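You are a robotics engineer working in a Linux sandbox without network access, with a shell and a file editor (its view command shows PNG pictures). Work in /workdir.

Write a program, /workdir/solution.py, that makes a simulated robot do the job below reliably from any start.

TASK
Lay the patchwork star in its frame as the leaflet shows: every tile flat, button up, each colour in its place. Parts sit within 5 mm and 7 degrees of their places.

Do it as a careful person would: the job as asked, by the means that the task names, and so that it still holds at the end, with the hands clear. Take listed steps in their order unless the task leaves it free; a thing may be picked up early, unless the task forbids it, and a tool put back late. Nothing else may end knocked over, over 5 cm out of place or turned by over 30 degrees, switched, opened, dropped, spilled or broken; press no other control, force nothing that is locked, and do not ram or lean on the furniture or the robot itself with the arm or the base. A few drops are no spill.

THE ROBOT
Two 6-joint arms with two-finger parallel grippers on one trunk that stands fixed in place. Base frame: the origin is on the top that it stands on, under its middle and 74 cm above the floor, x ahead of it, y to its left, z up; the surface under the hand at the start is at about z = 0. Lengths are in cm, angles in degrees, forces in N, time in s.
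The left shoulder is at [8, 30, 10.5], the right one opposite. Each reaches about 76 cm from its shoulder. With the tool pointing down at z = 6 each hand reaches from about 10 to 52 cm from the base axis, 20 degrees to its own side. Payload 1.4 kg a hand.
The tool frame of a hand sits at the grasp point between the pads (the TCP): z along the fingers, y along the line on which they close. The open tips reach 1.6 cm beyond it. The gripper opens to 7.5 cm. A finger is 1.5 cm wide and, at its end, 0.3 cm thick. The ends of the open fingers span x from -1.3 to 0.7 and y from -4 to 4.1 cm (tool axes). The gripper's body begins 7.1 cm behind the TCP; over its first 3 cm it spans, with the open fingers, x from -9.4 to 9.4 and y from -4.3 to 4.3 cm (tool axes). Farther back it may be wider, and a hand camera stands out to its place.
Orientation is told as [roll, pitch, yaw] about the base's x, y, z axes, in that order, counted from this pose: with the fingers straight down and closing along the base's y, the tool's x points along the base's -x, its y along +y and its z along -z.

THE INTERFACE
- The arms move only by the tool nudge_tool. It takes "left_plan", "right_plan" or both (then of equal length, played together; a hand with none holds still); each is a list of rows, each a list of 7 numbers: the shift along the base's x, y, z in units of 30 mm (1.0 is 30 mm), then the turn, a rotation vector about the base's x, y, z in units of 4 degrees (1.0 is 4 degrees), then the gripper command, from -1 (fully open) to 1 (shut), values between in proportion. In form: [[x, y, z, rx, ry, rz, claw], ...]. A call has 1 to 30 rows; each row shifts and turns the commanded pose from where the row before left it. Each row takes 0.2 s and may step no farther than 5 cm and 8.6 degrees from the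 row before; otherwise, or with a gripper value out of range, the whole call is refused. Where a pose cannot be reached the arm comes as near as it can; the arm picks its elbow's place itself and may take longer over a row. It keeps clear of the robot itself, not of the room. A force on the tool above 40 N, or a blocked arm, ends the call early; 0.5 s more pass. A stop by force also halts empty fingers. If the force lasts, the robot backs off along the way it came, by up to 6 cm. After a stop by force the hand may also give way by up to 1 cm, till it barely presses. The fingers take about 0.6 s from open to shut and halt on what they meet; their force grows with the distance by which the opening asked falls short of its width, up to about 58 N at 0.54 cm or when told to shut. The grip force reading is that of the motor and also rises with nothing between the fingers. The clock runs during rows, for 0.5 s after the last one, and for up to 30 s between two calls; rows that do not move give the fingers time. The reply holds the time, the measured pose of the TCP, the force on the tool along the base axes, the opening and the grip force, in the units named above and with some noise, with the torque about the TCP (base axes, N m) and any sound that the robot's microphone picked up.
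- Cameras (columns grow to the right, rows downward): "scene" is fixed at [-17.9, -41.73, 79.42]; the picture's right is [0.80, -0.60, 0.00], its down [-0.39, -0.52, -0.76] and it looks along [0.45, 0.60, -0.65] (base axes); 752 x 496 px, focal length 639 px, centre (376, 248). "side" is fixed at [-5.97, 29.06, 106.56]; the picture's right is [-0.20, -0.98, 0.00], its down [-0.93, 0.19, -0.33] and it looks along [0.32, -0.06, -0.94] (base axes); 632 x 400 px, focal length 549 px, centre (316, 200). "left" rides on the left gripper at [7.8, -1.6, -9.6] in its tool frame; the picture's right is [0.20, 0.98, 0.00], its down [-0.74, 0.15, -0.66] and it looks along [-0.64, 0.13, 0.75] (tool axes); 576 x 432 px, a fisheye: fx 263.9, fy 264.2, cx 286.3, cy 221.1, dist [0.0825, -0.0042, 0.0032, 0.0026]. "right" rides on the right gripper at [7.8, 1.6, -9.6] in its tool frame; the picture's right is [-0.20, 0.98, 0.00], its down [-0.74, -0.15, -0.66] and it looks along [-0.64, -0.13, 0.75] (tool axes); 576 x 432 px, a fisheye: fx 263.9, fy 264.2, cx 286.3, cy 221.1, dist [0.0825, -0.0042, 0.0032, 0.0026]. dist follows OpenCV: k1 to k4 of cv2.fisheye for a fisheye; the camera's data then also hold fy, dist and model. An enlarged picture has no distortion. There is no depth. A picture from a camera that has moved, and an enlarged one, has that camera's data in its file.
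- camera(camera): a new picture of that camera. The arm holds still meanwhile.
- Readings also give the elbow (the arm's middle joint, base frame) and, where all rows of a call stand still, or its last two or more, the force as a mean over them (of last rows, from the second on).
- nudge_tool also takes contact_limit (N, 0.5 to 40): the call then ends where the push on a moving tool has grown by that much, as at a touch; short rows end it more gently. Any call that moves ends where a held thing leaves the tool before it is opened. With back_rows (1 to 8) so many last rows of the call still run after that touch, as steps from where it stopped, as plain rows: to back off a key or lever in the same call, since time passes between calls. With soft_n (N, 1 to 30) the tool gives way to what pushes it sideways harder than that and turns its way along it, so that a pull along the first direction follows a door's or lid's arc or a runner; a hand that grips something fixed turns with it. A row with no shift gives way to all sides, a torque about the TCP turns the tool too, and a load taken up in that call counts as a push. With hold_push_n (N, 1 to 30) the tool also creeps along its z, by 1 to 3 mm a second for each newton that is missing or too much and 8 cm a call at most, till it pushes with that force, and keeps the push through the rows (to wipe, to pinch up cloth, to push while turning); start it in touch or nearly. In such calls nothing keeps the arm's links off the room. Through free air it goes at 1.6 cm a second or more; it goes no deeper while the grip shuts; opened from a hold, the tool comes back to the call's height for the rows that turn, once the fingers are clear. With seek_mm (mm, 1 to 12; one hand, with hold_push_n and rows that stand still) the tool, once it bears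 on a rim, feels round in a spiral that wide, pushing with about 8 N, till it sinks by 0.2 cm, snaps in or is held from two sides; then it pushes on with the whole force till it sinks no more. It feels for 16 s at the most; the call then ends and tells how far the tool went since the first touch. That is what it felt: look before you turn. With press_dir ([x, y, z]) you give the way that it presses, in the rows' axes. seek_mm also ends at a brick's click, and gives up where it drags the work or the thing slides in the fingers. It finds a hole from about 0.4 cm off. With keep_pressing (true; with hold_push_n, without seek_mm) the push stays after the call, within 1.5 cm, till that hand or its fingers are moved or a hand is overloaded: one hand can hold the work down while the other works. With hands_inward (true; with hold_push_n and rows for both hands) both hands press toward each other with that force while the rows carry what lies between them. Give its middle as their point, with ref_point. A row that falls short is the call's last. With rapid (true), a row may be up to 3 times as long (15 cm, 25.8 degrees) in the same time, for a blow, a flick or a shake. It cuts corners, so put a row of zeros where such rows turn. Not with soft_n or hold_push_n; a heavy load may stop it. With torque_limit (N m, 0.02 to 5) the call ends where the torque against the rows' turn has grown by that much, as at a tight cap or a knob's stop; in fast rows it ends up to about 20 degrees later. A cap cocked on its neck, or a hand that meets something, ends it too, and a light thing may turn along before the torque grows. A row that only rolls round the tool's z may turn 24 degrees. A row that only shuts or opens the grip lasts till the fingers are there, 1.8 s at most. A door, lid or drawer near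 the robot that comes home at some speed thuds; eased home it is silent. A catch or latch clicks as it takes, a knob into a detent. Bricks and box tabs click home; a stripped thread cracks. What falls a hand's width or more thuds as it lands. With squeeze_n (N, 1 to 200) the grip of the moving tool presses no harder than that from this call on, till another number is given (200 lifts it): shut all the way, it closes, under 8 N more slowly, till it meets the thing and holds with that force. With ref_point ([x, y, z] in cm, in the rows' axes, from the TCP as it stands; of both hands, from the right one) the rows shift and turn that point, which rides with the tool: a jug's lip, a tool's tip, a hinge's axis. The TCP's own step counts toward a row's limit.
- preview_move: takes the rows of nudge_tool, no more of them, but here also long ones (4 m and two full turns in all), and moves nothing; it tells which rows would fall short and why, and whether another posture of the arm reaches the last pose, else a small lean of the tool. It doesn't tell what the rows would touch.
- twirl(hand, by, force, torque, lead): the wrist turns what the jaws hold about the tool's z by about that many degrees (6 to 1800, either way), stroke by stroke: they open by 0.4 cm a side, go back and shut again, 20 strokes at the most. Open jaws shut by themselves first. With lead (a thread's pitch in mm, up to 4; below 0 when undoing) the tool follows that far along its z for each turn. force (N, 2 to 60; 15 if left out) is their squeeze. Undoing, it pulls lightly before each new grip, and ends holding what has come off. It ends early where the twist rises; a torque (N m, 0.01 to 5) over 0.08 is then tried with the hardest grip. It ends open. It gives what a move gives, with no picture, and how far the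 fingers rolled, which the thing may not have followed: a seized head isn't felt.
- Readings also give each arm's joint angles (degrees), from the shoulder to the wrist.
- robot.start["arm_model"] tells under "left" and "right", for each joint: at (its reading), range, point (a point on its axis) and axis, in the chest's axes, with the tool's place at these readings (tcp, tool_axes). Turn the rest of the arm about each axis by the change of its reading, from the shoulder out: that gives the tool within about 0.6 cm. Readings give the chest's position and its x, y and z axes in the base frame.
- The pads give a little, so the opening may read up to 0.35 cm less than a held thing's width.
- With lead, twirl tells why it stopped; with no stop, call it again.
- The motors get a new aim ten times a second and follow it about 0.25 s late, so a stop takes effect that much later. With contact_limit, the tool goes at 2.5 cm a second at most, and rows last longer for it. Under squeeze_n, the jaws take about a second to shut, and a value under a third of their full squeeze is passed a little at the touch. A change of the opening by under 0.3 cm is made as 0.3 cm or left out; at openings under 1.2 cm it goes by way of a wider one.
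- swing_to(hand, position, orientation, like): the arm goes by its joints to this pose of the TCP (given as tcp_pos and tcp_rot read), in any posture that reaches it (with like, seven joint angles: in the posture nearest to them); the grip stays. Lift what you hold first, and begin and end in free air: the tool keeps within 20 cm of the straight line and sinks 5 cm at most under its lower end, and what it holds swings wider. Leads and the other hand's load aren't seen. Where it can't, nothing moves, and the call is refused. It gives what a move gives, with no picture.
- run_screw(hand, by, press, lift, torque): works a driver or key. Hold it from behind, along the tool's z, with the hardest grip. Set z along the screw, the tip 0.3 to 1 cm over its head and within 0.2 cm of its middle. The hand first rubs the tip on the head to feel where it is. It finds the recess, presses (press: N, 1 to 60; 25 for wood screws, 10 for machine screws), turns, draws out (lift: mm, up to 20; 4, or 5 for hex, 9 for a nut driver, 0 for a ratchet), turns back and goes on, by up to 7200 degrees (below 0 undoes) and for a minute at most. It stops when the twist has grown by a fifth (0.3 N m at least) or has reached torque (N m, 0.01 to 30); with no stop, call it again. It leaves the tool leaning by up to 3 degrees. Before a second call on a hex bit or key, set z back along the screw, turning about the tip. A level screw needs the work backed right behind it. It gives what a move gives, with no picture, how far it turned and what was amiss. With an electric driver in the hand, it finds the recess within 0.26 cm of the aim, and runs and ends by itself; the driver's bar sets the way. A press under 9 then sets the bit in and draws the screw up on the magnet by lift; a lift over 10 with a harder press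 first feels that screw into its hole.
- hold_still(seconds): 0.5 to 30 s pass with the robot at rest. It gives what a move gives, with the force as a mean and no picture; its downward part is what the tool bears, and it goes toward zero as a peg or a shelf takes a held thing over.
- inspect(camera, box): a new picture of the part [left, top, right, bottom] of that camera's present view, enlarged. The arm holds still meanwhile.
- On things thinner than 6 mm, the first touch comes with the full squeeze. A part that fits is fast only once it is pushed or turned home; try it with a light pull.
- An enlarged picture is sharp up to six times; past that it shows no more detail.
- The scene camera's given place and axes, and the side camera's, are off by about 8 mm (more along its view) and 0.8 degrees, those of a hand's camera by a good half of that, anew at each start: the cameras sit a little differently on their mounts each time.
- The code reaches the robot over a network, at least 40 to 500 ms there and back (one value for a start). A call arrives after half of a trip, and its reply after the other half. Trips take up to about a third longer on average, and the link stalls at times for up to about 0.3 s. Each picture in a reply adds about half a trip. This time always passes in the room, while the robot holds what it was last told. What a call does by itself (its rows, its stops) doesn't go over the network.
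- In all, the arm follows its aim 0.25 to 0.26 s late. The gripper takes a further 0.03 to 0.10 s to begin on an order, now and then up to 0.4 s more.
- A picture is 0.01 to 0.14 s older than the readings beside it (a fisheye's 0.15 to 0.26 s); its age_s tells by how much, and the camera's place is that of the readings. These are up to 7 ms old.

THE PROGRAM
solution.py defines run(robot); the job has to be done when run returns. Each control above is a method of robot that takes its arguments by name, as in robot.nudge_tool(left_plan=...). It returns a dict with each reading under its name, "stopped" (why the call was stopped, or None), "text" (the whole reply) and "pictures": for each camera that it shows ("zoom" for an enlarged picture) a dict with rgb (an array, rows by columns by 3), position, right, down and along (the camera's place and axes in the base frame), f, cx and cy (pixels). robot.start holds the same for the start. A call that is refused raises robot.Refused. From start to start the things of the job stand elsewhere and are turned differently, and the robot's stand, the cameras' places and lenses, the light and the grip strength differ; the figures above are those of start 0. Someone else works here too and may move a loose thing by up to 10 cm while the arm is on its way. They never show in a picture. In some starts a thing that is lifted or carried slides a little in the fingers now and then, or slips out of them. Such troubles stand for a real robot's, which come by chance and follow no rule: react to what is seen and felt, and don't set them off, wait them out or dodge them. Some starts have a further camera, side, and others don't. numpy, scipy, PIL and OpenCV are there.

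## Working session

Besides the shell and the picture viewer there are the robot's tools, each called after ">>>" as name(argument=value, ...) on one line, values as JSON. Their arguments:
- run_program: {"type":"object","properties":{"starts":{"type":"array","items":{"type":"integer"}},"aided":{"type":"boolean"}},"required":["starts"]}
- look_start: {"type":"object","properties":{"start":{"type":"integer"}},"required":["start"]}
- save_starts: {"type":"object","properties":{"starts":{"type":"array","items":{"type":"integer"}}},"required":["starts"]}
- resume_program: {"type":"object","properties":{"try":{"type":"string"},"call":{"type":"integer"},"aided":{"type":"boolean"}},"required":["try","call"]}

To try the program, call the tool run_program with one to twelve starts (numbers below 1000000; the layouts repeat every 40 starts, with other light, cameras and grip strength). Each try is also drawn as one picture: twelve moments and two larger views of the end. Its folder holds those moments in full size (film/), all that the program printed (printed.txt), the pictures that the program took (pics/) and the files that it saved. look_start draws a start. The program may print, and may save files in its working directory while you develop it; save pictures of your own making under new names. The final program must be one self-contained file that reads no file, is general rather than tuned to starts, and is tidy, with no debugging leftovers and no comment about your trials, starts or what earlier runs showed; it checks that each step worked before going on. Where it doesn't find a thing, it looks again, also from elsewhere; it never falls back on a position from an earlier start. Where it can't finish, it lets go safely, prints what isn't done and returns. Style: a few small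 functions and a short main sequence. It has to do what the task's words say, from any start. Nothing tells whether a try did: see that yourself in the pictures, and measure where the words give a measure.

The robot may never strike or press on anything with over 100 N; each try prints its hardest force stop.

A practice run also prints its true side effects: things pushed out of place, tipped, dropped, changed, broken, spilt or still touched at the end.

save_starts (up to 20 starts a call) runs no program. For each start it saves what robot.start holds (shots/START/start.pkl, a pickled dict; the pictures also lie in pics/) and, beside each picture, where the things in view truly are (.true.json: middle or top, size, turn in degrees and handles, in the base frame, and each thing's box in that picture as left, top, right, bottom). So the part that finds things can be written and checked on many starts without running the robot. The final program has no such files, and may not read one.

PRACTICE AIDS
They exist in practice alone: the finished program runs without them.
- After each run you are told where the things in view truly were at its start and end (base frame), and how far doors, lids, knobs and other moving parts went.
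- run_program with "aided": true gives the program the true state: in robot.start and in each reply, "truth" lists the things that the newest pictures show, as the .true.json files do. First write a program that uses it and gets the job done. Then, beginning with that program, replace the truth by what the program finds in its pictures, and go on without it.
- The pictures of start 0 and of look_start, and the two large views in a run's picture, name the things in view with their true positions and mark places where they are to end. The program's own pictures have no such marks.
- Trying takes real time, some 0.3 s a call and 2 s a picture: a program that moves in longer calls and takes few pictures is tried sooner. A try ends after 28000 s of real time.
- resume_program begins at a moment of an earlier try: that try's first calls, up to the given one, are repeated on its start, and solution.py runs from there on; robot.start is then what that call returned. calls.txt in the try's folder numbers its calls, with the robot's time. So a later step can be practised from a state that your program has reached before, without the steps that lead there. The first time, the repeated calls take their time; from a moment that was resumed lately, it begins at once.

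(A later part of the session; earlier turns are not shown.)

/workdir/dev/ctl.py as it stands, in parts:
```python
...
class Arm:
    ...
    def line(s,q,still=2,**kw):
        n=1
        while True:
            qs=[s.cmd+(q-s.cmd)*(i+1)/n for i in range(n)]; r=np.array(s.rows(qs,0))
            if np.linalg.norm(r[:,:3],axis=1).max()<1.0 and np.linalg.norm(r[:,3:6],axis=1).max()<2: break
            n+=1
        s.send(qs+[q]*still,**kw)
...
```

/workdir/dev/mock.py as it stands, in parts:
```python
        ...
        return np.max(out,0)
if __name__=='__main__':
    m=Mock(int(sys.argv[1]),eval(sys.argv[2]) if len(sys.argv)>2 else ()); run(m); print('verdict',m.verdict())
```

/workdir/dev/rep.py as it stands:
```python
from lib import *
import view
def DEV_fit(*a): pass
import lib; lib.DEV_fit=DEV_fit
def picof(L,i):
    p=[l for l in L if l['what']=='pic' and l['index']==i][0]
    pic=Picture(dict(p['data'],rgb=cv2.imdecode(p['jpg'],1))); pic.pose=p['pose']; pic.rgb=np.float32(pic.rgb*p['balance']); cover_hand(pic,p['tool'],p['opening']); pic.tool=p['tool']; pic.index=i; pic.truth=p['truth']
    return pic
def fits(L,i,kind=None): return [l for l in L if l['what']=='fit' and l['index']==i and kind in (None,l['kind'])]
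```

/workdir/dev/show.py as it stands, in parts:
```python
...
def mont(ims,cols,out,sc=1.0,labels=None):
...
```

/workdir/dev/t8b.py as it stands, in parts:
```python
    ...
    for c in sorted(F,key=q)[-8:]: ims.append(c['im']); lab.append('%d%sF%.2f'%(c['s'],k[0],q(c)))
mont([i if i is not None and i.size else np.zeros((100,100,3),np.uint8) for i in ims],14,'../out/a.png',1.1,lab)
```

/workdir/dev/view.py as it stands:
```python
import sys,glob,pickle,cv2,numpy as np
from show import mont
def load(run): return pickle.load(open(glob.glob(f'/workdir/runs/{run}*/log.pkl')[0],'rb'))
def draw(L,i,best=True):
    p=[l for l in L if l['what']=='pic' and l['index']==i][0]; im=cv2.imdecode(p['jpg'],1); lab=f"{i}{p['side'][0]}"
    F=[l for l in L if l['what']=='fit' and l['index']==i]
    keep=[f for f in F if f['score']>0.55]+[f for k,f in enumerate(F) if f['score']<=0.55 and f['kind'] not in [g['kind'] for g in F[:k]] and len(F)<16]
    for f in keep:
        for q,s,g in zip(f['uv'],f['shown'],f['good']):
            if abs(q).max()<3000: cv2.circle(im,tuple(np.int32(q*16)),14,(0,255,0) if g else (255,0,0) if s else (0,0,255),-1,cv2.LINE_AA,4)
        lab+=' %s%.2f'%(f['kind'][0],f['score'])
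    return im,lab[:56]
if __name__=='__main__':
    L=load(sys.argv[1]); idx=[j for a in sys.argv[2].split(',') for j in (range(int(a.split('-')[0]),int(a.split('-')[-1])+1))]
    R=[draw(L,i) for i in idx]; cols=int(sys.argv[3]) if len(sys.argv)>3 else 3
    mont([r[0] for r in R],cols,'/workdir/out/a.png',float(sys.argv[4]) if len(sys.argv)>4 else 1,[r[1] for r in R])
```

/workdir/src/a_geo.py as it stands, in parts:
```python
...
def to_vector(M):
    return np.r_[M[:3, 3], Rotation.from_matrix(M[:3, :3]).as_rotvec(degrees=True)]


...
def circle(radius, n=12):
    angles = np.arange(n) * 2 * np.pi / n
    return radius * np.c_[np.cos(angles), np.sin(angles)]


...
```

```bash
cd /workdir; cut -c1-200 runs/009_start0/log.txt | head -90
```

```text
[7 p3 t12] search [28. 24.] [1, 1, 1, 1, 0]
[10 p4 t18] search [36.  4.] [4, 1, 4, 3, 0]
[11 p4 t18] plan ('yellow', 3) left 0.01 lean 0 [ 39.59   3.02   0.62 -87.08] [-3.53  0.71 10.97]
[13 p5 t23] TROUBLE the yellow tile is no longer where it lay
[16 p6 t26] search [36.  4.] [4, 1, 4, 3, 0]
[17 p6 t26] plan ('yellow', 3) left 0.02 lean 0 [ 41.99   4.81   0.7  -85.29] [-1.89  0.7   9.14]
[19 p7 t31] hover [ 41.76   5.16   0.57  -0.33  -0.52 -85.34] 0.89 bias 0.02
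[22 p8 t35] pregrasp [ 41.76   5.04   0.65  -0.13  -1.27 -85.45] 0.66 bias 0.01
[29 p9 t48] held [  0.21   0.05  -2.62   0.41  -0.46 -60.89] 0.75
[30 p10 t48] still 0.74
[33 p11 t52] still 0.94
[39 p12 t62] held [  0.26   0.06  -2.65  -0.85  -0.13 -61.  ] 0.75
[40 p13 t62] still 0.63
[41 p14 t62] held [  0.26   0.06  -2.66  -0.85  -0.17 -61.  ] 0.71
[41 p14 t62] seat ('yellow', 3) [-0.27  0.14 -0.09 -1.64 -0.09 -0.07]
[45 p15 t68] laid y3:0.9/1.0[-0.26  0.01  0.08]
[46 p15 t68] plan ('yellow', 1) left 0.25 lean 0 [32.47 -4.71  0.55 -3.24] [-2.01  0.56  4.28]
[48 p16 t72] hover [32.14 -4.76  0.53 -0.73 -1.99 -2.77] 0.89 bias 0.00
[51 p17 t76] pregrasp [31.93 -4.93  0.7  -0.99 -2.01 -3.23] 0.57 bias 0.03
[58 p18 t93] held [ 0.13  0.05 -2.65 -0.21 -0.21 45.04] 0.56
[59 p19 t93] still 0.79
[62 p20 t97] still 0.85
[71 p21 t111] held [ 0.21  0.07 -2.74 -0.63  0.48 44.93] 0.76
[72 p22 t111] still 0.71
[72 p22 t111] seat ('yellow', 1) [ 0.19 -0.14 -0.17 -0.49  0.89  0.1 ]
[76 p23 t116] laid y3:0.8/0.9[-0.28  0.14  0.26] y1:1.0/1.0[ 0.03 -0.05 -0.09]
[77 p23 t116] plan ('yellow', 0) left 0.56 lean 0 [ 25.33 -12.61   0.5    3.16] [ 4.34  1.33 64.77]
[79 p24 t124] hover [ 24.7  -12.39   0.88  -1.2   -0.05   4.21] 0.89 bias 0.01
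[83 p25 t130] pregrasp [ 24.77 -12.32   1.02  -1.41  -1.39   4.29] 0.65 bias 0.01
[90 p26 t146] held [-0.01  0.04 -2.59  0.14 -0.1  -0.29] 0.76
[91 p27 t146] still 0.90
[94 p28 t150] still 0.96
[102 p29 t162] held [ 0.04  0.05 -2.62  0.64  1.21 -0.2 ] 0.72
[103 p30 t162] still 0.67
[104 p31 t162] held [ 0.04  0.04 -2.63  0.61  1.13 -0.23] 0.72
[104 p31 t162] seat ('yellow', 0) [0.12 0.07 0.04 0.38 1.41 0.28]
[108 p32 t168] laid y3:0.7/1.0[-0.28  0.14  0.26] y1:0.0/0.0[ 0.03 -0.05 -0.09] y0:1.0/1.0[ 0.01  0.02 -0.04]
[110 p32 t172] plan ('yellow', 2) right 1.07 lean 0 [ 47.46 -12.73   0.66 -90.82] [ 0.05 -1.37 19.27]
[112 p33 t178] hover [ 46.15 -11.88   0.23  -2.05   1.22 -93.69] 0.95 bias 0.00
[116 p34 t184] pregrasp [ 46.2  -11.81   0.3   -2.4    1.08 -93.92] 0.75 bias 0.02
[123 p35 t199] held [   0.1    -0.     -2.81   -0.38    0.25 -134.85] 0.76
[124 p36 t199] still 0.50
[125 p37 t199] held [   0.1    -0.     -2.82   -0.45    0.24 -134.87] 0.76
[129 p38 t205] still 0.48
[130 p39 t205] held [   0.13   -0.03   -2.85   -0.46    1.28 -134.69] 0.72
[139 p40 t218] held [   0.17   -0.03   -2.89   -0.43    1.1  -134.74] 0.76
[140 p41 t218] still 0.85
[140 p41 t218] seat ('yellow', 2) [-0.24 -0.17 -0.12 -0.52  0.16 -0.53]
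[144 p42 t224] laid y1:0.3/0.3[ 0.03 -0.05 -0.09] y0:0.8/0.9[ 0.11  0.01 -0.23] y2:0.9/1.0[-0.15 -0.26 -0.53]
[149 p43 t237] search [28. 28.] [0, 1, 4, 3, 0]
[152 p44 t244] search [12.  8.] [0, 1, 4, 3, 0]
[156 p45 t254] search [40. 44.] [0, 2, 4, 3, 1]
[159 p46 t261] search [12. 48.] [0, 4, 4, 3, 1]
[160 p46 t261] plan ('white', 0) left 0.10 lean 0 [30.84 45.34  0.31 88.62] [-19.88   1.9   24.83]
[162 p47 t268] hover [32.03 44.73  0.26  1.73 -1.33 88.8 ] 1.00 bias -0.02
[165 p48 t271] pregrasp [32.05 44.56  0.26  1.58 -1.29 88.61] 0.58 bias 0.02
[170 p49 t282] held [ 0.31  0.04 -2.63 -0.85 -0.6  29.67] 0.69
[171 p50 t282] still 0.73
[174 p51 t287] still 0.77
[184 p52 t303] held [ 0.31  0.04 -2.63 -0.58  0.17 29.56] 0.49
[185 p53 t303] still 0.84
[185 p53 t303] seat ('white', 0) [ 0.19  0.04 -0.06  0.54  1.15 -0.34]
[189 p54 t308] laid y0:0.3/0.5[ 0.11  0.01 -0.23] y2:0.6/0.9[-0.15 -0.26 -0.53] w0:0.8/0.9[-0.01 -0.21 -0.91]
[190 p54 t308] plan ('white', 1) left 0.21 lean 0 [ 10.8   56.61   0.49 161.24] [-21.21   0.11   5.68]
[192 p55 t315] hover [ 10.95  56.79  -0.01   1.1   -1.69 161.57] 0.97 bias -0.03
[195 p56 t319] pregrasp [ 11.23  56.61  -0.     1.47  -1.85 161.11] 0.81 bias 0.00
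[200 p57 t332] held [ 0.23  0.06 -2.72 -0.28 -0.09 75.73] 0.77
[201 p58 t332] still 0.96
[204 p59 t336] still 0.76
[211 p60 t348] held [ 0.25  0.04 -2.76 -0.38 -0.22 76.12] 0.66
[212 p61 t348] still 0.73
[212 p61 t348] seat ('white', 1) [ 0.02 -0.05 -0.16 -0.37 -0.2   0.22]
[216 p62 t353] laid y2:1.0/1.0[-0.06 -0.02  1.28] w0:0.2/0.3[-0.01 -0.21 -0.91] w1:0.9/1.0[-0.06  0.07  0.21]
[217 p62 t353] plan ('white', 2) left 0.28 lean 0 [11.09 42.71  0.1   0.53] [-18.23   0.62  54.2 ]
[219 p62 t362] EXTRA None ["left hand out of reach, approached as far as the arm can:row 5 (row 5: the arm would meet the robot's body; short by 0.4 cm and 0.0 degrees)"]
[220 p63 t362] hover [10.76 42.69 -0.27  2.01  1.94  0.43] 1.00 bias -0.00
[221 p63 t364] EXTRA None ["left hand out of reach, approached as far as the arm can:row 2 (row 2: the arm would meet the robot's body; short by 0.4 cm and 0.0 degrees)"]
[223 p63 t364] TROUBLE the left arm was held up (None)
[226 p64 t371] search [12. 48.] [0, 2, 4, 3, 1]
[244 p64 t371] TROUBLE a white tile is out of reach
[247 p65 t379] search [12. 48.] [0, 2, 4, 3, 1]
[264 p65 t379] TROUBLE a white tile is out of reach
[267 p66 t386] search [12. 48.] [0, 2, 4, 3, 1]
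[284 p66 t386] TROUBLE a white tile is out of reach
[287 p67 t392] search [12. 48.] [0, 2, 4, 3, 1]
[306 p67 t392] TROUBLE a white tile is out of reach
```

```bash
cd /workdir/dev; cat > trk.py <<'E'
from rep import *
import sys
L=view.load(sys.argv[1]); a,b=map(int,sys.argv[2].split('-')); last=None
for l in L:
    if l['what']=='fit': 
        if l['kind']=='frame' and a<=cur<=b: print('      FRAME',to_vector(l['pose']),'%.2f'%l['score'])
        continue
    cur=l['call']
    if l['what']=='move':
        if a<=cur<=b: print(cur,'tool',l['tool'][:3,3],'dq',l['q']-last['q'],'cmd-q',l['cmd']-l['q'],'F',np.round(l['force']))
        last=l
    elif l['what']=='go' and a<=cur<=b: print('      err',l['err'])
    elif l['what']=='pic' and a<=cur<=b: print('      pic',l['index'])
E
python trk.py 009_start6 118-153
```

```text
118 tool [31.12  5.01  8.96] dq [ 26.74  17.9  -29.67  11.64   0.22  24.85] cmd-q [0.04 0.65 0.12 0.43 0.87 0.9 ] F [ -6. -10.  -3.]
      pic 35
      pic 36
      FRAME [24.8  -0.79 -0.09  1.02 -0.57  0.77] 0.87
121 tool [31.03  4.88  6.96] dq [ 0.13 -0.14  5.   -3.96 -0.48 -0.72] cmd-q [ 0.43 -1.66  1.73 -1.51 -1.04 -0.62] F [6. 7. 2.]
      err [ 0.22 -0.1  -0.2  -0.24  0.33 -0.22]
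122 tool [31.01  4.93  5.2 ] dq [ 0.08 -0.13  4.24 -4.03 -0.05  0.02] cmd-q [ 0.53 -2.06  1.78 -1.46 -1.06  0.14] F [ 7. 10.  2.]
123 tool [30.88  5.11  5.09] dq [ 0.24 -0.01  0.23 -0.39  0.11  0.06] cmd-q [ 0.43 -2.41  1.55 -1.13 -0.23  0.08] F [ 9. 12.  3.]
      err [ 0.05  0.1  -0.47 -0.14  0.33  0.18]
      pic 37
      FRAME [24.82 -0.68 -0.05  1.17 -0.65  1.05] 0.80
125 tool [30.82  5.    5.17] dq [ 0.02  0.01 -0.16  0.45 -0.08 -0.02] cmd-q [ 0.56 -2.74 -0.3   0.42 -1.12  0.25] F [ 2.  1. -4.]
126 tool [30.82  5.12  5.15] dq [ 0.06 -0.1   0.17 -0.38  0.08  0.04] cmd-q [ 0.58 -2.69  1.31 -1.05 -0.25  0.21] F [ 6.  8. -0.]
127 tool [30.78  5.18  5.53] dq [ 0.12  0.04 -0.93  0.84 -0.08 -0.02] cmd-q [ 0.51 -2.73  0.5  -0.12 -1.17  0.23] F [ 2.  1. -4.]
      err [-0.02  0.05 -0.1  -0.29  0.31  0.09]
128 tool [30.91  5.21  4.34] dq [-0.14 -0.01  2.69 -2.9   0.02 -0.06] cmd-q [ 0.03 -2.66  2.12 -1.56 -0.21  0.29] F [ 8. 12.  2.]
129 tool [30.8   5.31  4.19] dq [ 0.21 -0.12  0.53 -0.55 -0.03 -0.01] cmd-q [ 0.43 -2.54  1.64 -1.21 -1.22  0.3 ] F [ 9. 12.  2.]
      err [-0.02  0.15 -0.24  0.01  0.11  0.09]
130 tool [31.74  5.88  4.81] dq [-0.6   2.21 -5.4   2.47  0.01  0.59] cmd-q [-0.46  1.36 -0.82  0.58 -0.21  0.83] F [-10. -13.  -4.]
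131 tool [31.51  6.06  4.81] dq [ 0.36  0.27 -0.47  0.34  0.02 -0.15] cmd-q [ 0.36  1.09 -0.35  0.25 -0.23 -0.71] F [ -7. -15.  -4.]
      err [-0.06  0.12  0.36  0.51 -0.18  0.29]
132 tool [31.83  5.94  4.76] dq [-0.39 -0.    0.11 -0.3  -0.11  0.08] cmd-q [-0.42  1.    2.21 -1.8  -1.18  0.04] F [-0.  1.  5.]
      err [ 0.27  0.01  0.66  0.62 -0.38 -0.02]
      pic 38
      pic 39
      pic 40
      FRAME [24.99 -0.87 -0.17  0.99 -0.74  0.62] 0.78
136 tool [30.96  5.05  7.86] dq [ 0.29 -2.07 -3.29  6.28  0.12 -0.08] cmd-q [ 0.34 -2.38 -0.32  0.52 -0.26 -1.04] F [ 2.  0. -4.]
      err [-0.02  0.18 -0.23  0.1   0.1   0.64]
137 tool [31.1   4.63  7.91] dq [-0.4  -0.04  0.05  0.55 -0.25 -0.4 ] cmd-q [-0.44 -2.34  0.48  0.13 -1.07 -0.89] F [ 1.  4. -2.]
      pic 41
      pic 42
      FRAME [25.04 -0.9  -0.02  0.81 -0.5   0.63] 0.84
      err [ 0.03 -0.25  0.71 -0.26  0.03 -0.2 ]
140 tool [31.    4.97  5.48] dq [ 0.33 -0.05  5.61 -5.65  0.05 -0.03] cmd-q [ 0.24 -2.31  1.48 -1.3  -0.02  0.21] F [ 6. 11.  2.]
      err [-0.08  0.07 -0.12 -0.16  0.03  0.1 ]
      pic 43
      pic 44
      FRAME [24.87 -0.71 -0.08  1.11 -0.65  1.02] 0.81
143 tool [31.    5.19  5.49] dq [ 0.09 -0.05 -0.01 -0.41  0.19  0.01] cmd-q [ 0.45 -2.59  2.06 -1.47  0.92  0.19] F [ 8. 12.  3.]
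144 tool [31.02  5.16  5.44] dq [ 0.01 -0.01  0.15 -0.11 -0.14 -0.01] cmd-q [ 0.5  -2.57  1.9  -1.45  0.01  0.2 ] F [4. 6. 1.]
145 tool [30.99  5.15  5.46] dq [ 0.04  0.04 -0.09  0.14 -0.05 -0.04] cmd-q [ 0.51 -2.61  2.   -0.79  0.06  0.25] F [ 7. 10.  2.]
      err [ 0.13  0.04 -0.12 -0.19 -0.06 -0.16]
146 tool [31.02  5.35  4.47] dq [ 0.   -0.02  2.2  -2.6   0.27 -0.01] cmd-q [ 0.54 -2.54  2.43 -1.71  0.82  0.25] F [ 8. 11.  2.]
147 tool [31.07  5.37  4.42] dq [ 0.02 -0.    0.12 -0.23 -0.17 -0.02] cmd-q [ 0.55 -2.54  2.31 -1.62 -0.07  0.27] F [ 7. 12.  2.]
      err [ 0.2   0.24  0.04  0.32 -0.26 -0.17]
148 tool [31.82  5.98  4.85] dq [-0.37  2.35 -5.19  2.35 -0.02  0.36] cmd-q [-0.43  1.25 -0.43  0.58 -0.04  1.18] F [ -9. -13.  -3.]
149 tool [31.68  6.26  4.85] dq [ 0.37  0.44 -0.79  0.29 -0.09 -0.07] cmd-q [0.29 0.81 0.36 0.28 0.05 0.26] F [-5. -8. -1.]
      err [ 0.05  0.34  0.45  0.72 -0.65  0.12]
150 tool [31.86  6.17  4.8 ] dq [-0.35 -0.18  0.39 -0.41  0.25  0.04] cmd-q [-0.45  0.89  2.65 -2.02  0.8   0.21] F [ 6. 12. 11.]
      err [ 0.25  0.27  0.75  1.02 -0.55 -0.18]
      pic 45
      pic 46
      pic 47
      FRAME [24.89 -0.77 -0.18  1.16 -0.36  0.77] 0.74
```

```bash
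cd /workdir/dev; cat > fr.py <<'E'
from rep import *
import sys
def moves(run):
    L=view.load(run); out=[]; last={}
    for l in L:
        if l['what']=='move':
            p=last.get(l['side']); last[l['side']]=l
            if p is not None and not l['text']: out.append(dict(side=l['side'],call=l['call'],q=l['q'],dq=l['q']-p['q'],e=l['cmd']-l['q'],e0=p['cmd']-p['q'],dc=l['cmd']-p['cmd'],tool=l['tool'],op=l['opening'],r=np.hypot(l['tool'][0,3]-6,abs(l['tool'][1,3]-(30 if l['side']=='left' else -30))),F=np.array(l['force'])))
    return out
def scatter(X,Y,C,xr,yr,size=(380,300),title=''):
    im=np.full((size[1],size[0],3),255,np.uint8)
    f=lambda x,y:(int((x-xr[0])/(xr[1]-xr[0])*size[0]),int((yr[1]-y)/(yr[1]-yr[0])*size[1]))
    for y in range(int(yr[0]),int(yr[1])+1): cv2.line(im,f(xr[0],y),f(xr[1],y),(200,200,200) if y else (0,0,0))
    for x,y,c in zip(X,Y,C): cv2.circle(im,f(x,y),2,c,-1)
    cv2.putText(im,title,(4,14),0,.5,(0,0,0),1); return im
if __name__=='__main__':
    ims=[]
    for run,side in (('009_start6','right'),('009_start6','left'),('009_start0','left'),('008','right')):
        M=[m for m in moves(run) if m['side']==side and m['tool'][2,3]>4.9]
        for j in range(4):
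            S=[m for m in M if abs(m['dq'][j])>.25]
            ims.append(scatter([m['r'] for m in S],[m['e'][j] for m in S],[((255,0,0) if m['dq'][j]>2 else (255,170,0)) if m['dq'][j]>0 else ((0,0,255) if m['dq'][j]<-2 else (0,200,200)) for m in S],(12,50),(-3,3),title=f'{run} {side} q{j}'))
    mont(ims,4,'../out/a.png')
E
python fr.py
```

```text
(no output)
```

View /workdir/out/a.png

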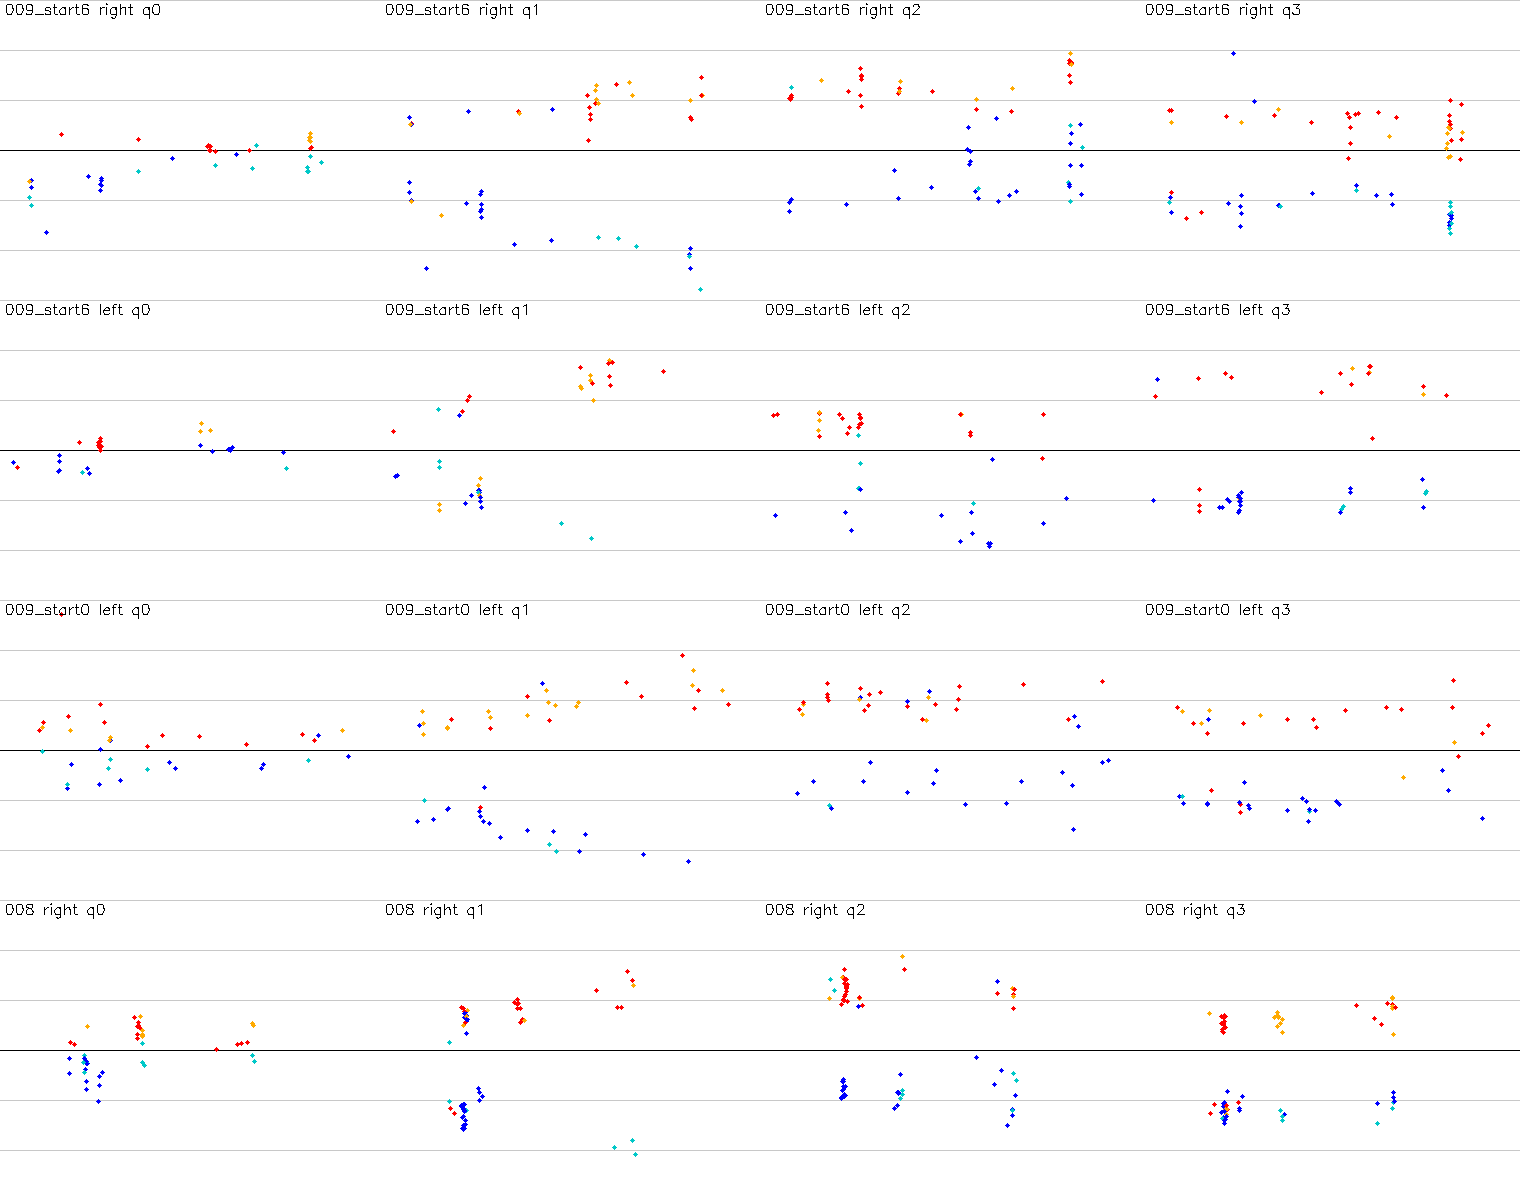

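```bash
cd /workdir; wc -l src/*; cat build.sh; cat src/a_geo.py
```

```text
  110 src/a_geo.py
  272 src/b_vis.py
   20 src/c_hand.py
  193 src/d_arm.py
  347 src/e_task.py
   40 src/z_dev.py
  982 total
#!/bin/bash
cd /workdir/src
if [ "$1" = final ]; then cat [a-y]_*.py | grep -v '# DEV$' > ../solution.py; else cat [a-z]_*.py $2 > ../solution.py; fi
python -m py_compile ../solution.py && wc -l ../solution.py
"""Lays the patchwork star tile by tile, in the leaflet's order, guided by the hand cameras."""
from contextlib import suppress
from itertools import product
from types import SimpleNamespace as Record

import cv2
import numpy as np
from numpy.linalg import inv, norm
from scipy.ndimage import gaussian_filter1d
from scipy.optimize import linear_sum_assignment
from scipy.spatial.transform import Rotation

# ---------------------------------------------------------------- poses (4 x 4; cm and degrees)


def shift(x=0, y=0, z=0):
    M = np.eye(4)
    M[:3, 3] = x, y, z
    return M


def turn(axis, angle):
    i, j = dict(x=(1, 2), y=(2, 0), z=(0, 1))[axis]
    c, s = np.cos(np.radians(angle)), np.sin(np.radians(angle))
    M = np.eye(4)
    M[[i, i, j, j], [i, j, i, j]] = c, -s, s, c
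    return M


def flat(x, y, z, yaw):
    return shift(x, y, z) @ turn('z', yaw)


def from_vector(v):
    M = shift(*v[:3])
    M[:3, :3] = Rotation.from_rotvec(v[3:], degrees=True).as_matrix()
    return M


def to_vector(M):
    return np.r_[M[:3, 3], Rotation.from_matrix(M[:3, :3]).as_rotvec(degrees=True)]


def yaw_of(M):
    return np.degrees(np.arctan2(M[1, 0] - M[0, 1], M[0, 0] + M[1, 1]))


def apart(A, B):
    return norm(A[:2, 3] - B[:2, 3])


def moved(M, points):
    return np.asarray(points) @ M[:3, :3].T + M[:3, 3]


def unit(v):
    return v / norm(v, axis=-1, keepdims=True)


def at_height(points, z):
    return np.c_[points, np.full(len(points), z)]


def square(half):
    return half * np.array([[1., -1], [1, 1], [-1, 1], [-1, -1]])


def sides(corners):
    return zip(corners, np.roll(corners, -1, 0))


def outside(corners, point):
    """How far a point lies beyond each side of a polygon."""
    return np.array([np.linalg.det([point[:2] - a, unit(b - a)]) for a, b in sides(corners)])


def circle(radius, n=12):
    angles = np.arange(n) * 2 * np.pi / n
    return radius * np.c_[np.cos(angles), np.sin(angles)]


# ---------------------------------------------------------------- the kit, as the leaflet shows it

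INNER, OUTER, FLOOR, RIM = 9.0, 10.6, 1.4, 2.0
SEAM, THICK, BUTTON_RADIUS, BUTTON_TOP = 0.72, 0.9, 0.75, 2.4
POINT = np.array([[0, 0], [4.4, 0], [0, 4.4]]) - 1.29
SHAPE = dict(yellow=square(2.22), white=np.array([[-4.43, 1.83], [0, -2.6], [4.43, 1.83]]), red=POINT, blue=POINT,
             pink=square(4.47))
SYMMETRY = dict(yellow=90, white=360, red=360, blue=360, pink=90, frame=90)

# Weights of red, green and blue that fall at a thing's rim, and at the seam from a tile's fabric to its wood.
TINT = dict(yellow=(0.6, 0.4, -0.4), white=(0.3, 0.2, 0.5), red=(1, -0.85, 0), blue=(-0.75, 0, 1),
            pink=(0.55, 0, 0.45), frame=(1, -1, -0.5), finger=(0, -1, 0))
SEAM_TINT = dict(yellow=(-1.66, 2, -0.34), white=(-1, 0, 1), red=(0, -1.5, 1.5), blue=(-0.5, -0.5, 1), pink=(0, -1.5, 1.5))

NOMINAL = dict(yellow=flat(6.75, 6.75, FLOOR, 0), white=flat(0, 7.14, FLOOR, 0), red=flat(-3.19, 5.81, FLOOR, 0),
               blue=flat(3.19, 5.81, FLOOR, 90), pink=flat(0, 0, FLOOR, 0))
SLOTS = {(kind, side): turn('z', 90 * side) @ pose
         for kind, pose in NOMINAL.items() for side in range(1 if kind == 'pink' else 4)}

# A tile comes down clear of its neighbours and is then slid outward, a little beyond its place, so
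# that the middle stays as wide as it can be. The white one enters askew, the pink one corner first.
ROUTE = dict(
    yellow=[shift(-0.6, -0.6, 0.2), shift(0.17, 0.17, 0.2), shift(0.15, 0.15, -0.15)],
    white=[shift(0, -0.25, 0.2) @ turn('z', 20) @ shift(0, -1.83), shift(0, -1.5, 0.2), shift(0, 0.2, 0.2),
           shift(0, 0.17, -0.15)],
    red=[shift(0.5, -1.2, 0.2), shift(-0.15, 0.3, 0.2), shift(-0.12, 0.27, -0.15)],
    blue=[shift(-1.2, 0.5, 0.2), shift(0.3, -0.15, 0.2), shift(0.27, -0.12, -0.15)],
    pink=[from_vector([-0.15, -0.15, 1.15, -3.5, 3.5, 0]), from_vector([0.2, 0.2, 1.15, -3.5, 3.5, 0]),
          shift(0.17, 0.17, 0.5), shift(0.1, 0.1, -0.15)])
```

```bash
cd /workdir; cat src/d_arm.py; cat src/z_dev.py
```

```text
# ---------------------------------------------------------------- the arms

DOWN = np.diag([-1., 1, -1, 1])
UPPER_ARM, FOREARM, LINK, SHOULDER = 26.4, 25.22, 7.4, 2.0
WRIST = shift(-4.4, 0, -16.62)
LOWEST, HIGHEST = np.array([-148, -80, 10, -160, -85, -118]), np.array([148, 110, 161, 11.7, 85, 118])
FRICTION = np.array([[-0.4, -1.3, -1.1, -0.8, -0.75, -0.8], [0.4, 0.95, 0.6, 0.8, 0.75, 0.8]])
NEAR_ENOUGH = np.array([0.05, 0.06, 0.07, 0.1, 0.12, 0.2])
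WIDE, NARROW, CLEAR_HEIGHT = 7.5, 3.3, 8.0


class Trouble(Exception):
    """A step did not work out as it should."""


class Arm:
    """One arm with its gripper and camera. Its joints trail their command, which therefore leads them."""

    def __init__(self, robot, side):
        self.robot, self.side, self.sign = robot, side, 1 if side == 'left' else -1
        self.base = shift(6, 30 * self.sign, 10.5)
        self.read(robot.start)
        self.command, self.claw, self.lead = self.joints, -1, FRICTION.copy()
        self.mounts, self.mount, self.held, self.parked = [], None, None, False
        self.view = self.develop(robot.start['pictures'][side])

    def read(self, reply):
        roll, pitch, yaw = reply[self.side + '_tcp_rot']
        self.tool = flat(*reply[self.side + '_tcp_pos'], yaw) @ turn('y', pitch) @ turn('x', roll) @ DOWN
        self.opening, self.joints = reply[self.side + '_gripper_width'], self.inverse(self.tool)
        self.posture = reply[self.side + '_joint angles']

    def forward(self, q):
        return (self.base @ turn('z', q[0]) @ shift(SHOULDER) @ turn('y', q[1]) @ shift(z=UPPER_ARM) @ turn('y', q[2])
                @ shift(z=FOREARM) @ turn('y', q[3] - 90) @ shift(z=-LINK) @ turn('x', q[4]) @ turn('z', q[5])
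                @ DOWN @ inv(WRIST))

    def inverse(self, tool):
        wrist = inv(self.base) @ tool @ WRIST @ DOWN
        heading = np.arctan2(wrist[1, 3], wrist[0, 3])
        W = turn('z', -np.degrees(heading)) @ wrist
        lean = np.arctan2(-W[0, 2], W[2, 2])
        r, z = W[0, 3] - SHOULDER - LINK * np.sin(lean), W[2, 3] + LINK * np.cos(lean)
        elbow = np.arccos(np.clip((r * r + z * z - UPPER_ARM ** 2 - FOREARM ** 2) / (2 * UPPER_ARM * FOREARM), -1, 1))
        rise = np.arctan2(z, r) + np.arctan2(FOREARM * np.sin(elbow), UPPER_ARM + FOREARM * np.cos(elbow))
        return np.degrees([heading, np.pi / 2 - rise, elbow, rise - elbow - lean, -np.arcsin(W[1, 2]),
                           np.arctan2(W[1, 0], W[1, 1])])

    def solve(self, tool):
        """Joint angles for a pose; where the wrist can't bend so far, the tool leans outward."""
        x, y, z = tool[:3, 3]
        pivot = flat(x, y, z, self.inverse(tool)[0])
        for lean in np.arange(0, 60, 0.5):
            q = self.inverse(pivot @ turn('y', -lean) @ inv(pivot) @ tool)
            if q[3] < HIGHEST[3] - 1.5:
                break
        return np.clip(q, LOWEST + 2, HIGHEST - 1.5)

    def strain(self, tool):
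        """How awkward a pose is; infinite where the arm would have no room left to correct it."""
        q = self.inverse(tool)
        room = np.minimum(q - LOWEST, HIGHEST - q) - [5, 5, 2, 3.5, 5, 7]
        cramped = apart(tool @ shift(7.8, 0, -9.6), self.base) - 9
        if room.min() < 0 or cramped < 0 or apart(tool, self.base) < 10:
            return np.inf
        return (q[5] / 110) ** 2 + np.exp(-room[3] / 2) + np.exp(-room[2] / 2) + 2 * np.exp(-cramped)

    def row(self, start, end):
        return [*(end[:3, 3] - start[:3, 3]) / 3, *to_vector(end @ inv(start))[3:] / 4, self.claw]

    def reaches(self, tool):
        """Whether the robot finds this pose clear of itself."""
        row = self.row(self.forward(self.command), self.forward(self.solve(tool)))
        return self.robot.preview_move(**{self.side + '_plan': [list(map(float, row))]})['text'].startswith('every')

    def send(self, aims, pace=1.0, rest=2, **options):
        """Plays a line through these joint angles."""
        rows = []
        for aim in aims:
            for n in range(1, 200):
                poses = [self.forward(q) for q in np.linspace(self.command, aim, n + 1)]
                steps = np.array([self.row(a, b) for a, b in zip(poses, poses[1:])])
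                if norm(steps[:, :3], axis=1).max() < pace and norm(steps[:, 3:6], axis=1).max() < 2:
                    break
            rows, self.command = rows + steps.tolist(), aim
        rows += [[0.] * 6 + [float(self.claw)]] * rest
        for i in range(0, len(rows), 30):
            reply = self.robot.nudge_tool(**{self.side + '_plan': rows[i:i + 30]}, **options)
            self.read(reply)
            DEV_move(self, reply)  # DEV
            if reply['stopped'] or abs(self.command - self.joints).max() > 6 and i + 30 >= len(rows):
                self.recover()
                raise Trouble(f"the {self.side} arm was held up ({reply['stopped']})")

    def recover(self):
        """After a stop the command is unknown: lifts the hand and sets the command anew."""
        self.read(self.robot.nudge_tool(**{self.side + '_plan': [[0, 0, 0.5, 0, 0, 0, float(self.claw)]] * 3}))
        roll, pitch, yaw = Rotation.from_matrix((self.tool @ DOWN)[:3, :3]).as_euler('xyz', degrees=True)
        self.command = self.joints
        try:
            self.read(self.robot.swing_to(hand=self.side, position=self.tool[:3, 3].tolist(),
                                          orientation=[roll, pitch, yaw], like=self.posture))
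        except self.robot.Refused:
            pass

    def drive(self, path, pace=1.0, learn=True):
        """Moves through these joint angles, each joint led by what its friction takes."""
        aims, start = [], self.joints
        for end in path:
            way = np.sign(end - start) * (abs(end - start) > NEAR_ENOUGH)
            lead = np.where(way > 0, self.lead[1], np.where(way < 0, self.lead[0], self.lead.mean(0)))
            aims, start = aims + [start + 0.8 * lead, end + lead], end
        self.parked = False
        self.send(np.clip(aims, LOWEST + 0.2, HIGHEST - 0.2), pace)
        if learn:
            self.lead += 0.5 * (self.command - self.joints - self.lead) * [way < 0, way > 0]
            self.lead = np.clip(self.lead, FRICTION - 0.8, FRICTION + 0.8)

    def go(self, tool, within=0.1, tries=4, pace=0.5, learn=True):
        """Goes straight to a nearby pose, and corrects till the readings agree."""
        q = self.solve(tool)
        for _ in range(tries):
            if mismatch(self.tool, self.forward(q)) < within:
                break
            self.drive([q], pace, learn)
        DEV_go(self, tool)  # DEV

    def travel(self, tool):
        """Goes up, round the arm's own base on a level, and down to a pose in the air."""
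        level = max(self.tool[2, 3], tool[2, 3], CLEAR_HEIGHT)
        out, back = (self.solve(self.roomy(M, level)) for M in (self.tool, tool))
        arc = [self.forward(q) for q in np.linspace(out, back, 2 + int(abs(back - out)[:3].max() / 15))]
        path = [self.joints]
        for M in [shift(z=level - M[2, 3]) @ M for M in [self.tool, *arc, tool]] + [tool]:
            if mismatch(M, self.forward(path[-1])) > 0.4 and abs(self.solve(M) - path[-1]).max() > 0.8:
                path.append(self.solve(M))
        self.drive(path[1:] or [self.solve(tool)])

    def roomy(self, tool, level):
        """The nearest pose at this level that is far enough out for the hand to turn."""
        outward = unit(tool[:2, 3] - self.base[:2, 3]) * max(18 - apart(tool, self.base), 0)
        return shift(*outward, level - tool[2, 3]) @ tool

    def park(self):
        if not self.parked:
            self.travel(self.base @ turn('z', 25 * self.sign) @ shift(22, 0, 5) @ turn('y', -10) @ DOWN)
            self.parked = True

    def ease(self):
        """Takes the lead out of the command, so that the arm presses on nothing."""
        self.send([self.joints + self.lead.mean(0)], rest=1)

    def grip(self, opening):
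        self.claw = 1 - 2 * opening / WIDE
        self.send([], rest=4 if opening else 7, squeeze_n=30)

    def develop(self, data):
        """A picture, placed by where it shows the open fingers and with the hand masked."""
        pic = Picture(data)
        if pic.fisheye is not None and self.opening > WIDE - 0.3 or self.mount is None:
            fingers = Picture(data)
            fingers.pose, fingers.rgb = inv(self.tool) @ pic.pose, 60 * np.log(np.clip(pic.rgb, 20, 140))
            found = fit(fingers, 'finger', np.eye(4), [0.5] * 3 + [0.4] * 3, 1.2, edges=finger_edges(self.opening))
            self.mounts.append(to_vector(inv(found.pose) @ fingers.pose))
            self.mount = from_vector(np.median(self.mounts, axis=0))
            grey = np.median(pic.rgb[375:400, 240:330], axis=(0, 1))
            self.balance = grey.mean() / grey
        pic.pose, pic.rgb = self.tool @ self.mount, np.float32(pic.rgb * self.balance)
        cover_hand(pic, self.tool, self.opening)
        DEV_pic(self, data, pic)  # DEV
        return pic

    def look(self):
        self.view = self.develop(self.robot.camera(camera=self.side)['pictures'][self.side])
        return self.view

    def zoom(self, kind, pose, neighbours, margin=22):
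        """An enlarged picture of the tile at this pose."""
        uv = self.view.project(moved(self.view.pose @ inv(self.tool @ self.mount) @ pose, at_height(SHAPE[kind], THICK)))
        half = min(np.ptp(uv, axis=0).max() / 2 + margin, 210)
        u, v = np.clip((uv.min(0) + uv.max(0)) / 2, half, np.array(self.view.clear.shape[::-1]) - half)
        box = [int(u - half), int(v - half), int(u + half), int(v + half)]
        pic = self.develop(self.robot.inspect(camera=self.side, box=box)['pictures']['zoom'])
        pic.neighbours = neighbours
        return pic


def mismatch(A, B):
    """The distance between two poses, with their turn counted at a tile's rim."""
    v = to_vector(inv(A) @ B)
    return np.hypot(norm(v[:3]), 0.06 * norm(v[3:]))


import pickle, time, traceback
DEBUG = {}; COST = {}
LOG = []; TXT = []; STATE = dict(npic=0, t=0, calls=0)
np.set_printoptions(suppress=True, linewidth=220, precision=2)
def DEV_log(*a):
    line = f"[{STATE['calls']} p{STATE['npic']-1} t{STATE['t']:.0f}] " + ' '.join(f'{x:.2f}' if isinstance(x, float) else str(x) for x in a)
    TXT.append(line)
    if a[0] == 'TROUBLE': print(line)
def DEV_move(arm, reply):
    STATE['t'] = reply['time_s']
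    extra = [k + ':' + str(v) for k, v in reply.items() if ' ' in k and not any(w in k for w in ('joint angles', 'chest', 'allow', 'mean force'))]
    if extra or reply['stopped']: DEV_log('EXTRA', reply['stopped'], extra)
    LOG.append(dict(what='move', call=STATE['calls'], side=arm.side, cmd=arm.command.copy(), q=arm.joints.copy(), tool=arm.tool, lead=arm.lead.copy(), opening=arm.opening, force=reply[arm.side + '_wrist_force'], text=reply['text'] if extra else ''))
def DEV_go(arm, tool):
    LOG.append(dict(what='go', call=STATE['calls'], side=arm.side, err=np.r_[arm.tool[:3, 3] - tool[:3, 3], to_vector(arm.tool @ inv(tool))[3:]]))
def DEV_pic(arm, data, pic):
    pic.index = STATE['npic']; STATE['npic'] += 1
    LOG.append(dict(what='pic', index=pic.index, call=STATE['calls'], side=arm.side, jpg=cv2.imencode('.jpg', data['rgb'], [1, 98, cv2.IMWRITE_JPEG_SAMPLING_FACTOR, cv2.IMWRITE_JPEG_SAMPLING_FACTOR_444])[1], data={k: v for k, v in data.items() if k != 'rgb'},
                    pose=pic.pose, tool=arm.tool, opening=arm.opening, balance=arm.balance, truth=STATE.get('truth')))
def DEV_fit(pic, kind, guess, found, score):
    LOG.append(dict(what='fit', index=pic.index, kind=kind, guess=guess, pose=found.pose, riders=found.riders, shares=found.shares, score=score,
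                    uv=np.float32(DEBUG['uv']), shown=DEBUG['seen'].shown, good=DEBUG['good']))
class Spy:
    def __init__(s, robot): s.r = robot
    def __getattr__(s, k):
        v = getattr(s.r, k)
        if k in ('start', 'Refused'): return v
        def f(**kw):
            STATE['calls'] += 1; t0 = time.time(); rep = v(**kw); c = COST.setdefault(k, [0, 0]); c[0] += 1; c[1] += time.time() - t0
            if 'truth' in rep: STATE['truth'] = rep['truth']
            return rep
        return f
_run = run
def run(robot):
    t0 = time.time()
    try: _run(Spy(robot))
    except Exception: TXT.append(traceback.format_exc()); print(TXT[-1])
    pickle.dump(LOG, open('log.pkl', 'wb')); open('log.txt', 'w').write('\n'.join(TXT) + '\n')
    print('real', int(time.time() - t0), 'cpu', int(time.process_time()), 'sim', STATE['t'], {k: (v[0], int(v[1])) for k, v in COST.items()}, 'from', time.strftime('%H:%M:%S', time.gmtime(t0)))
```

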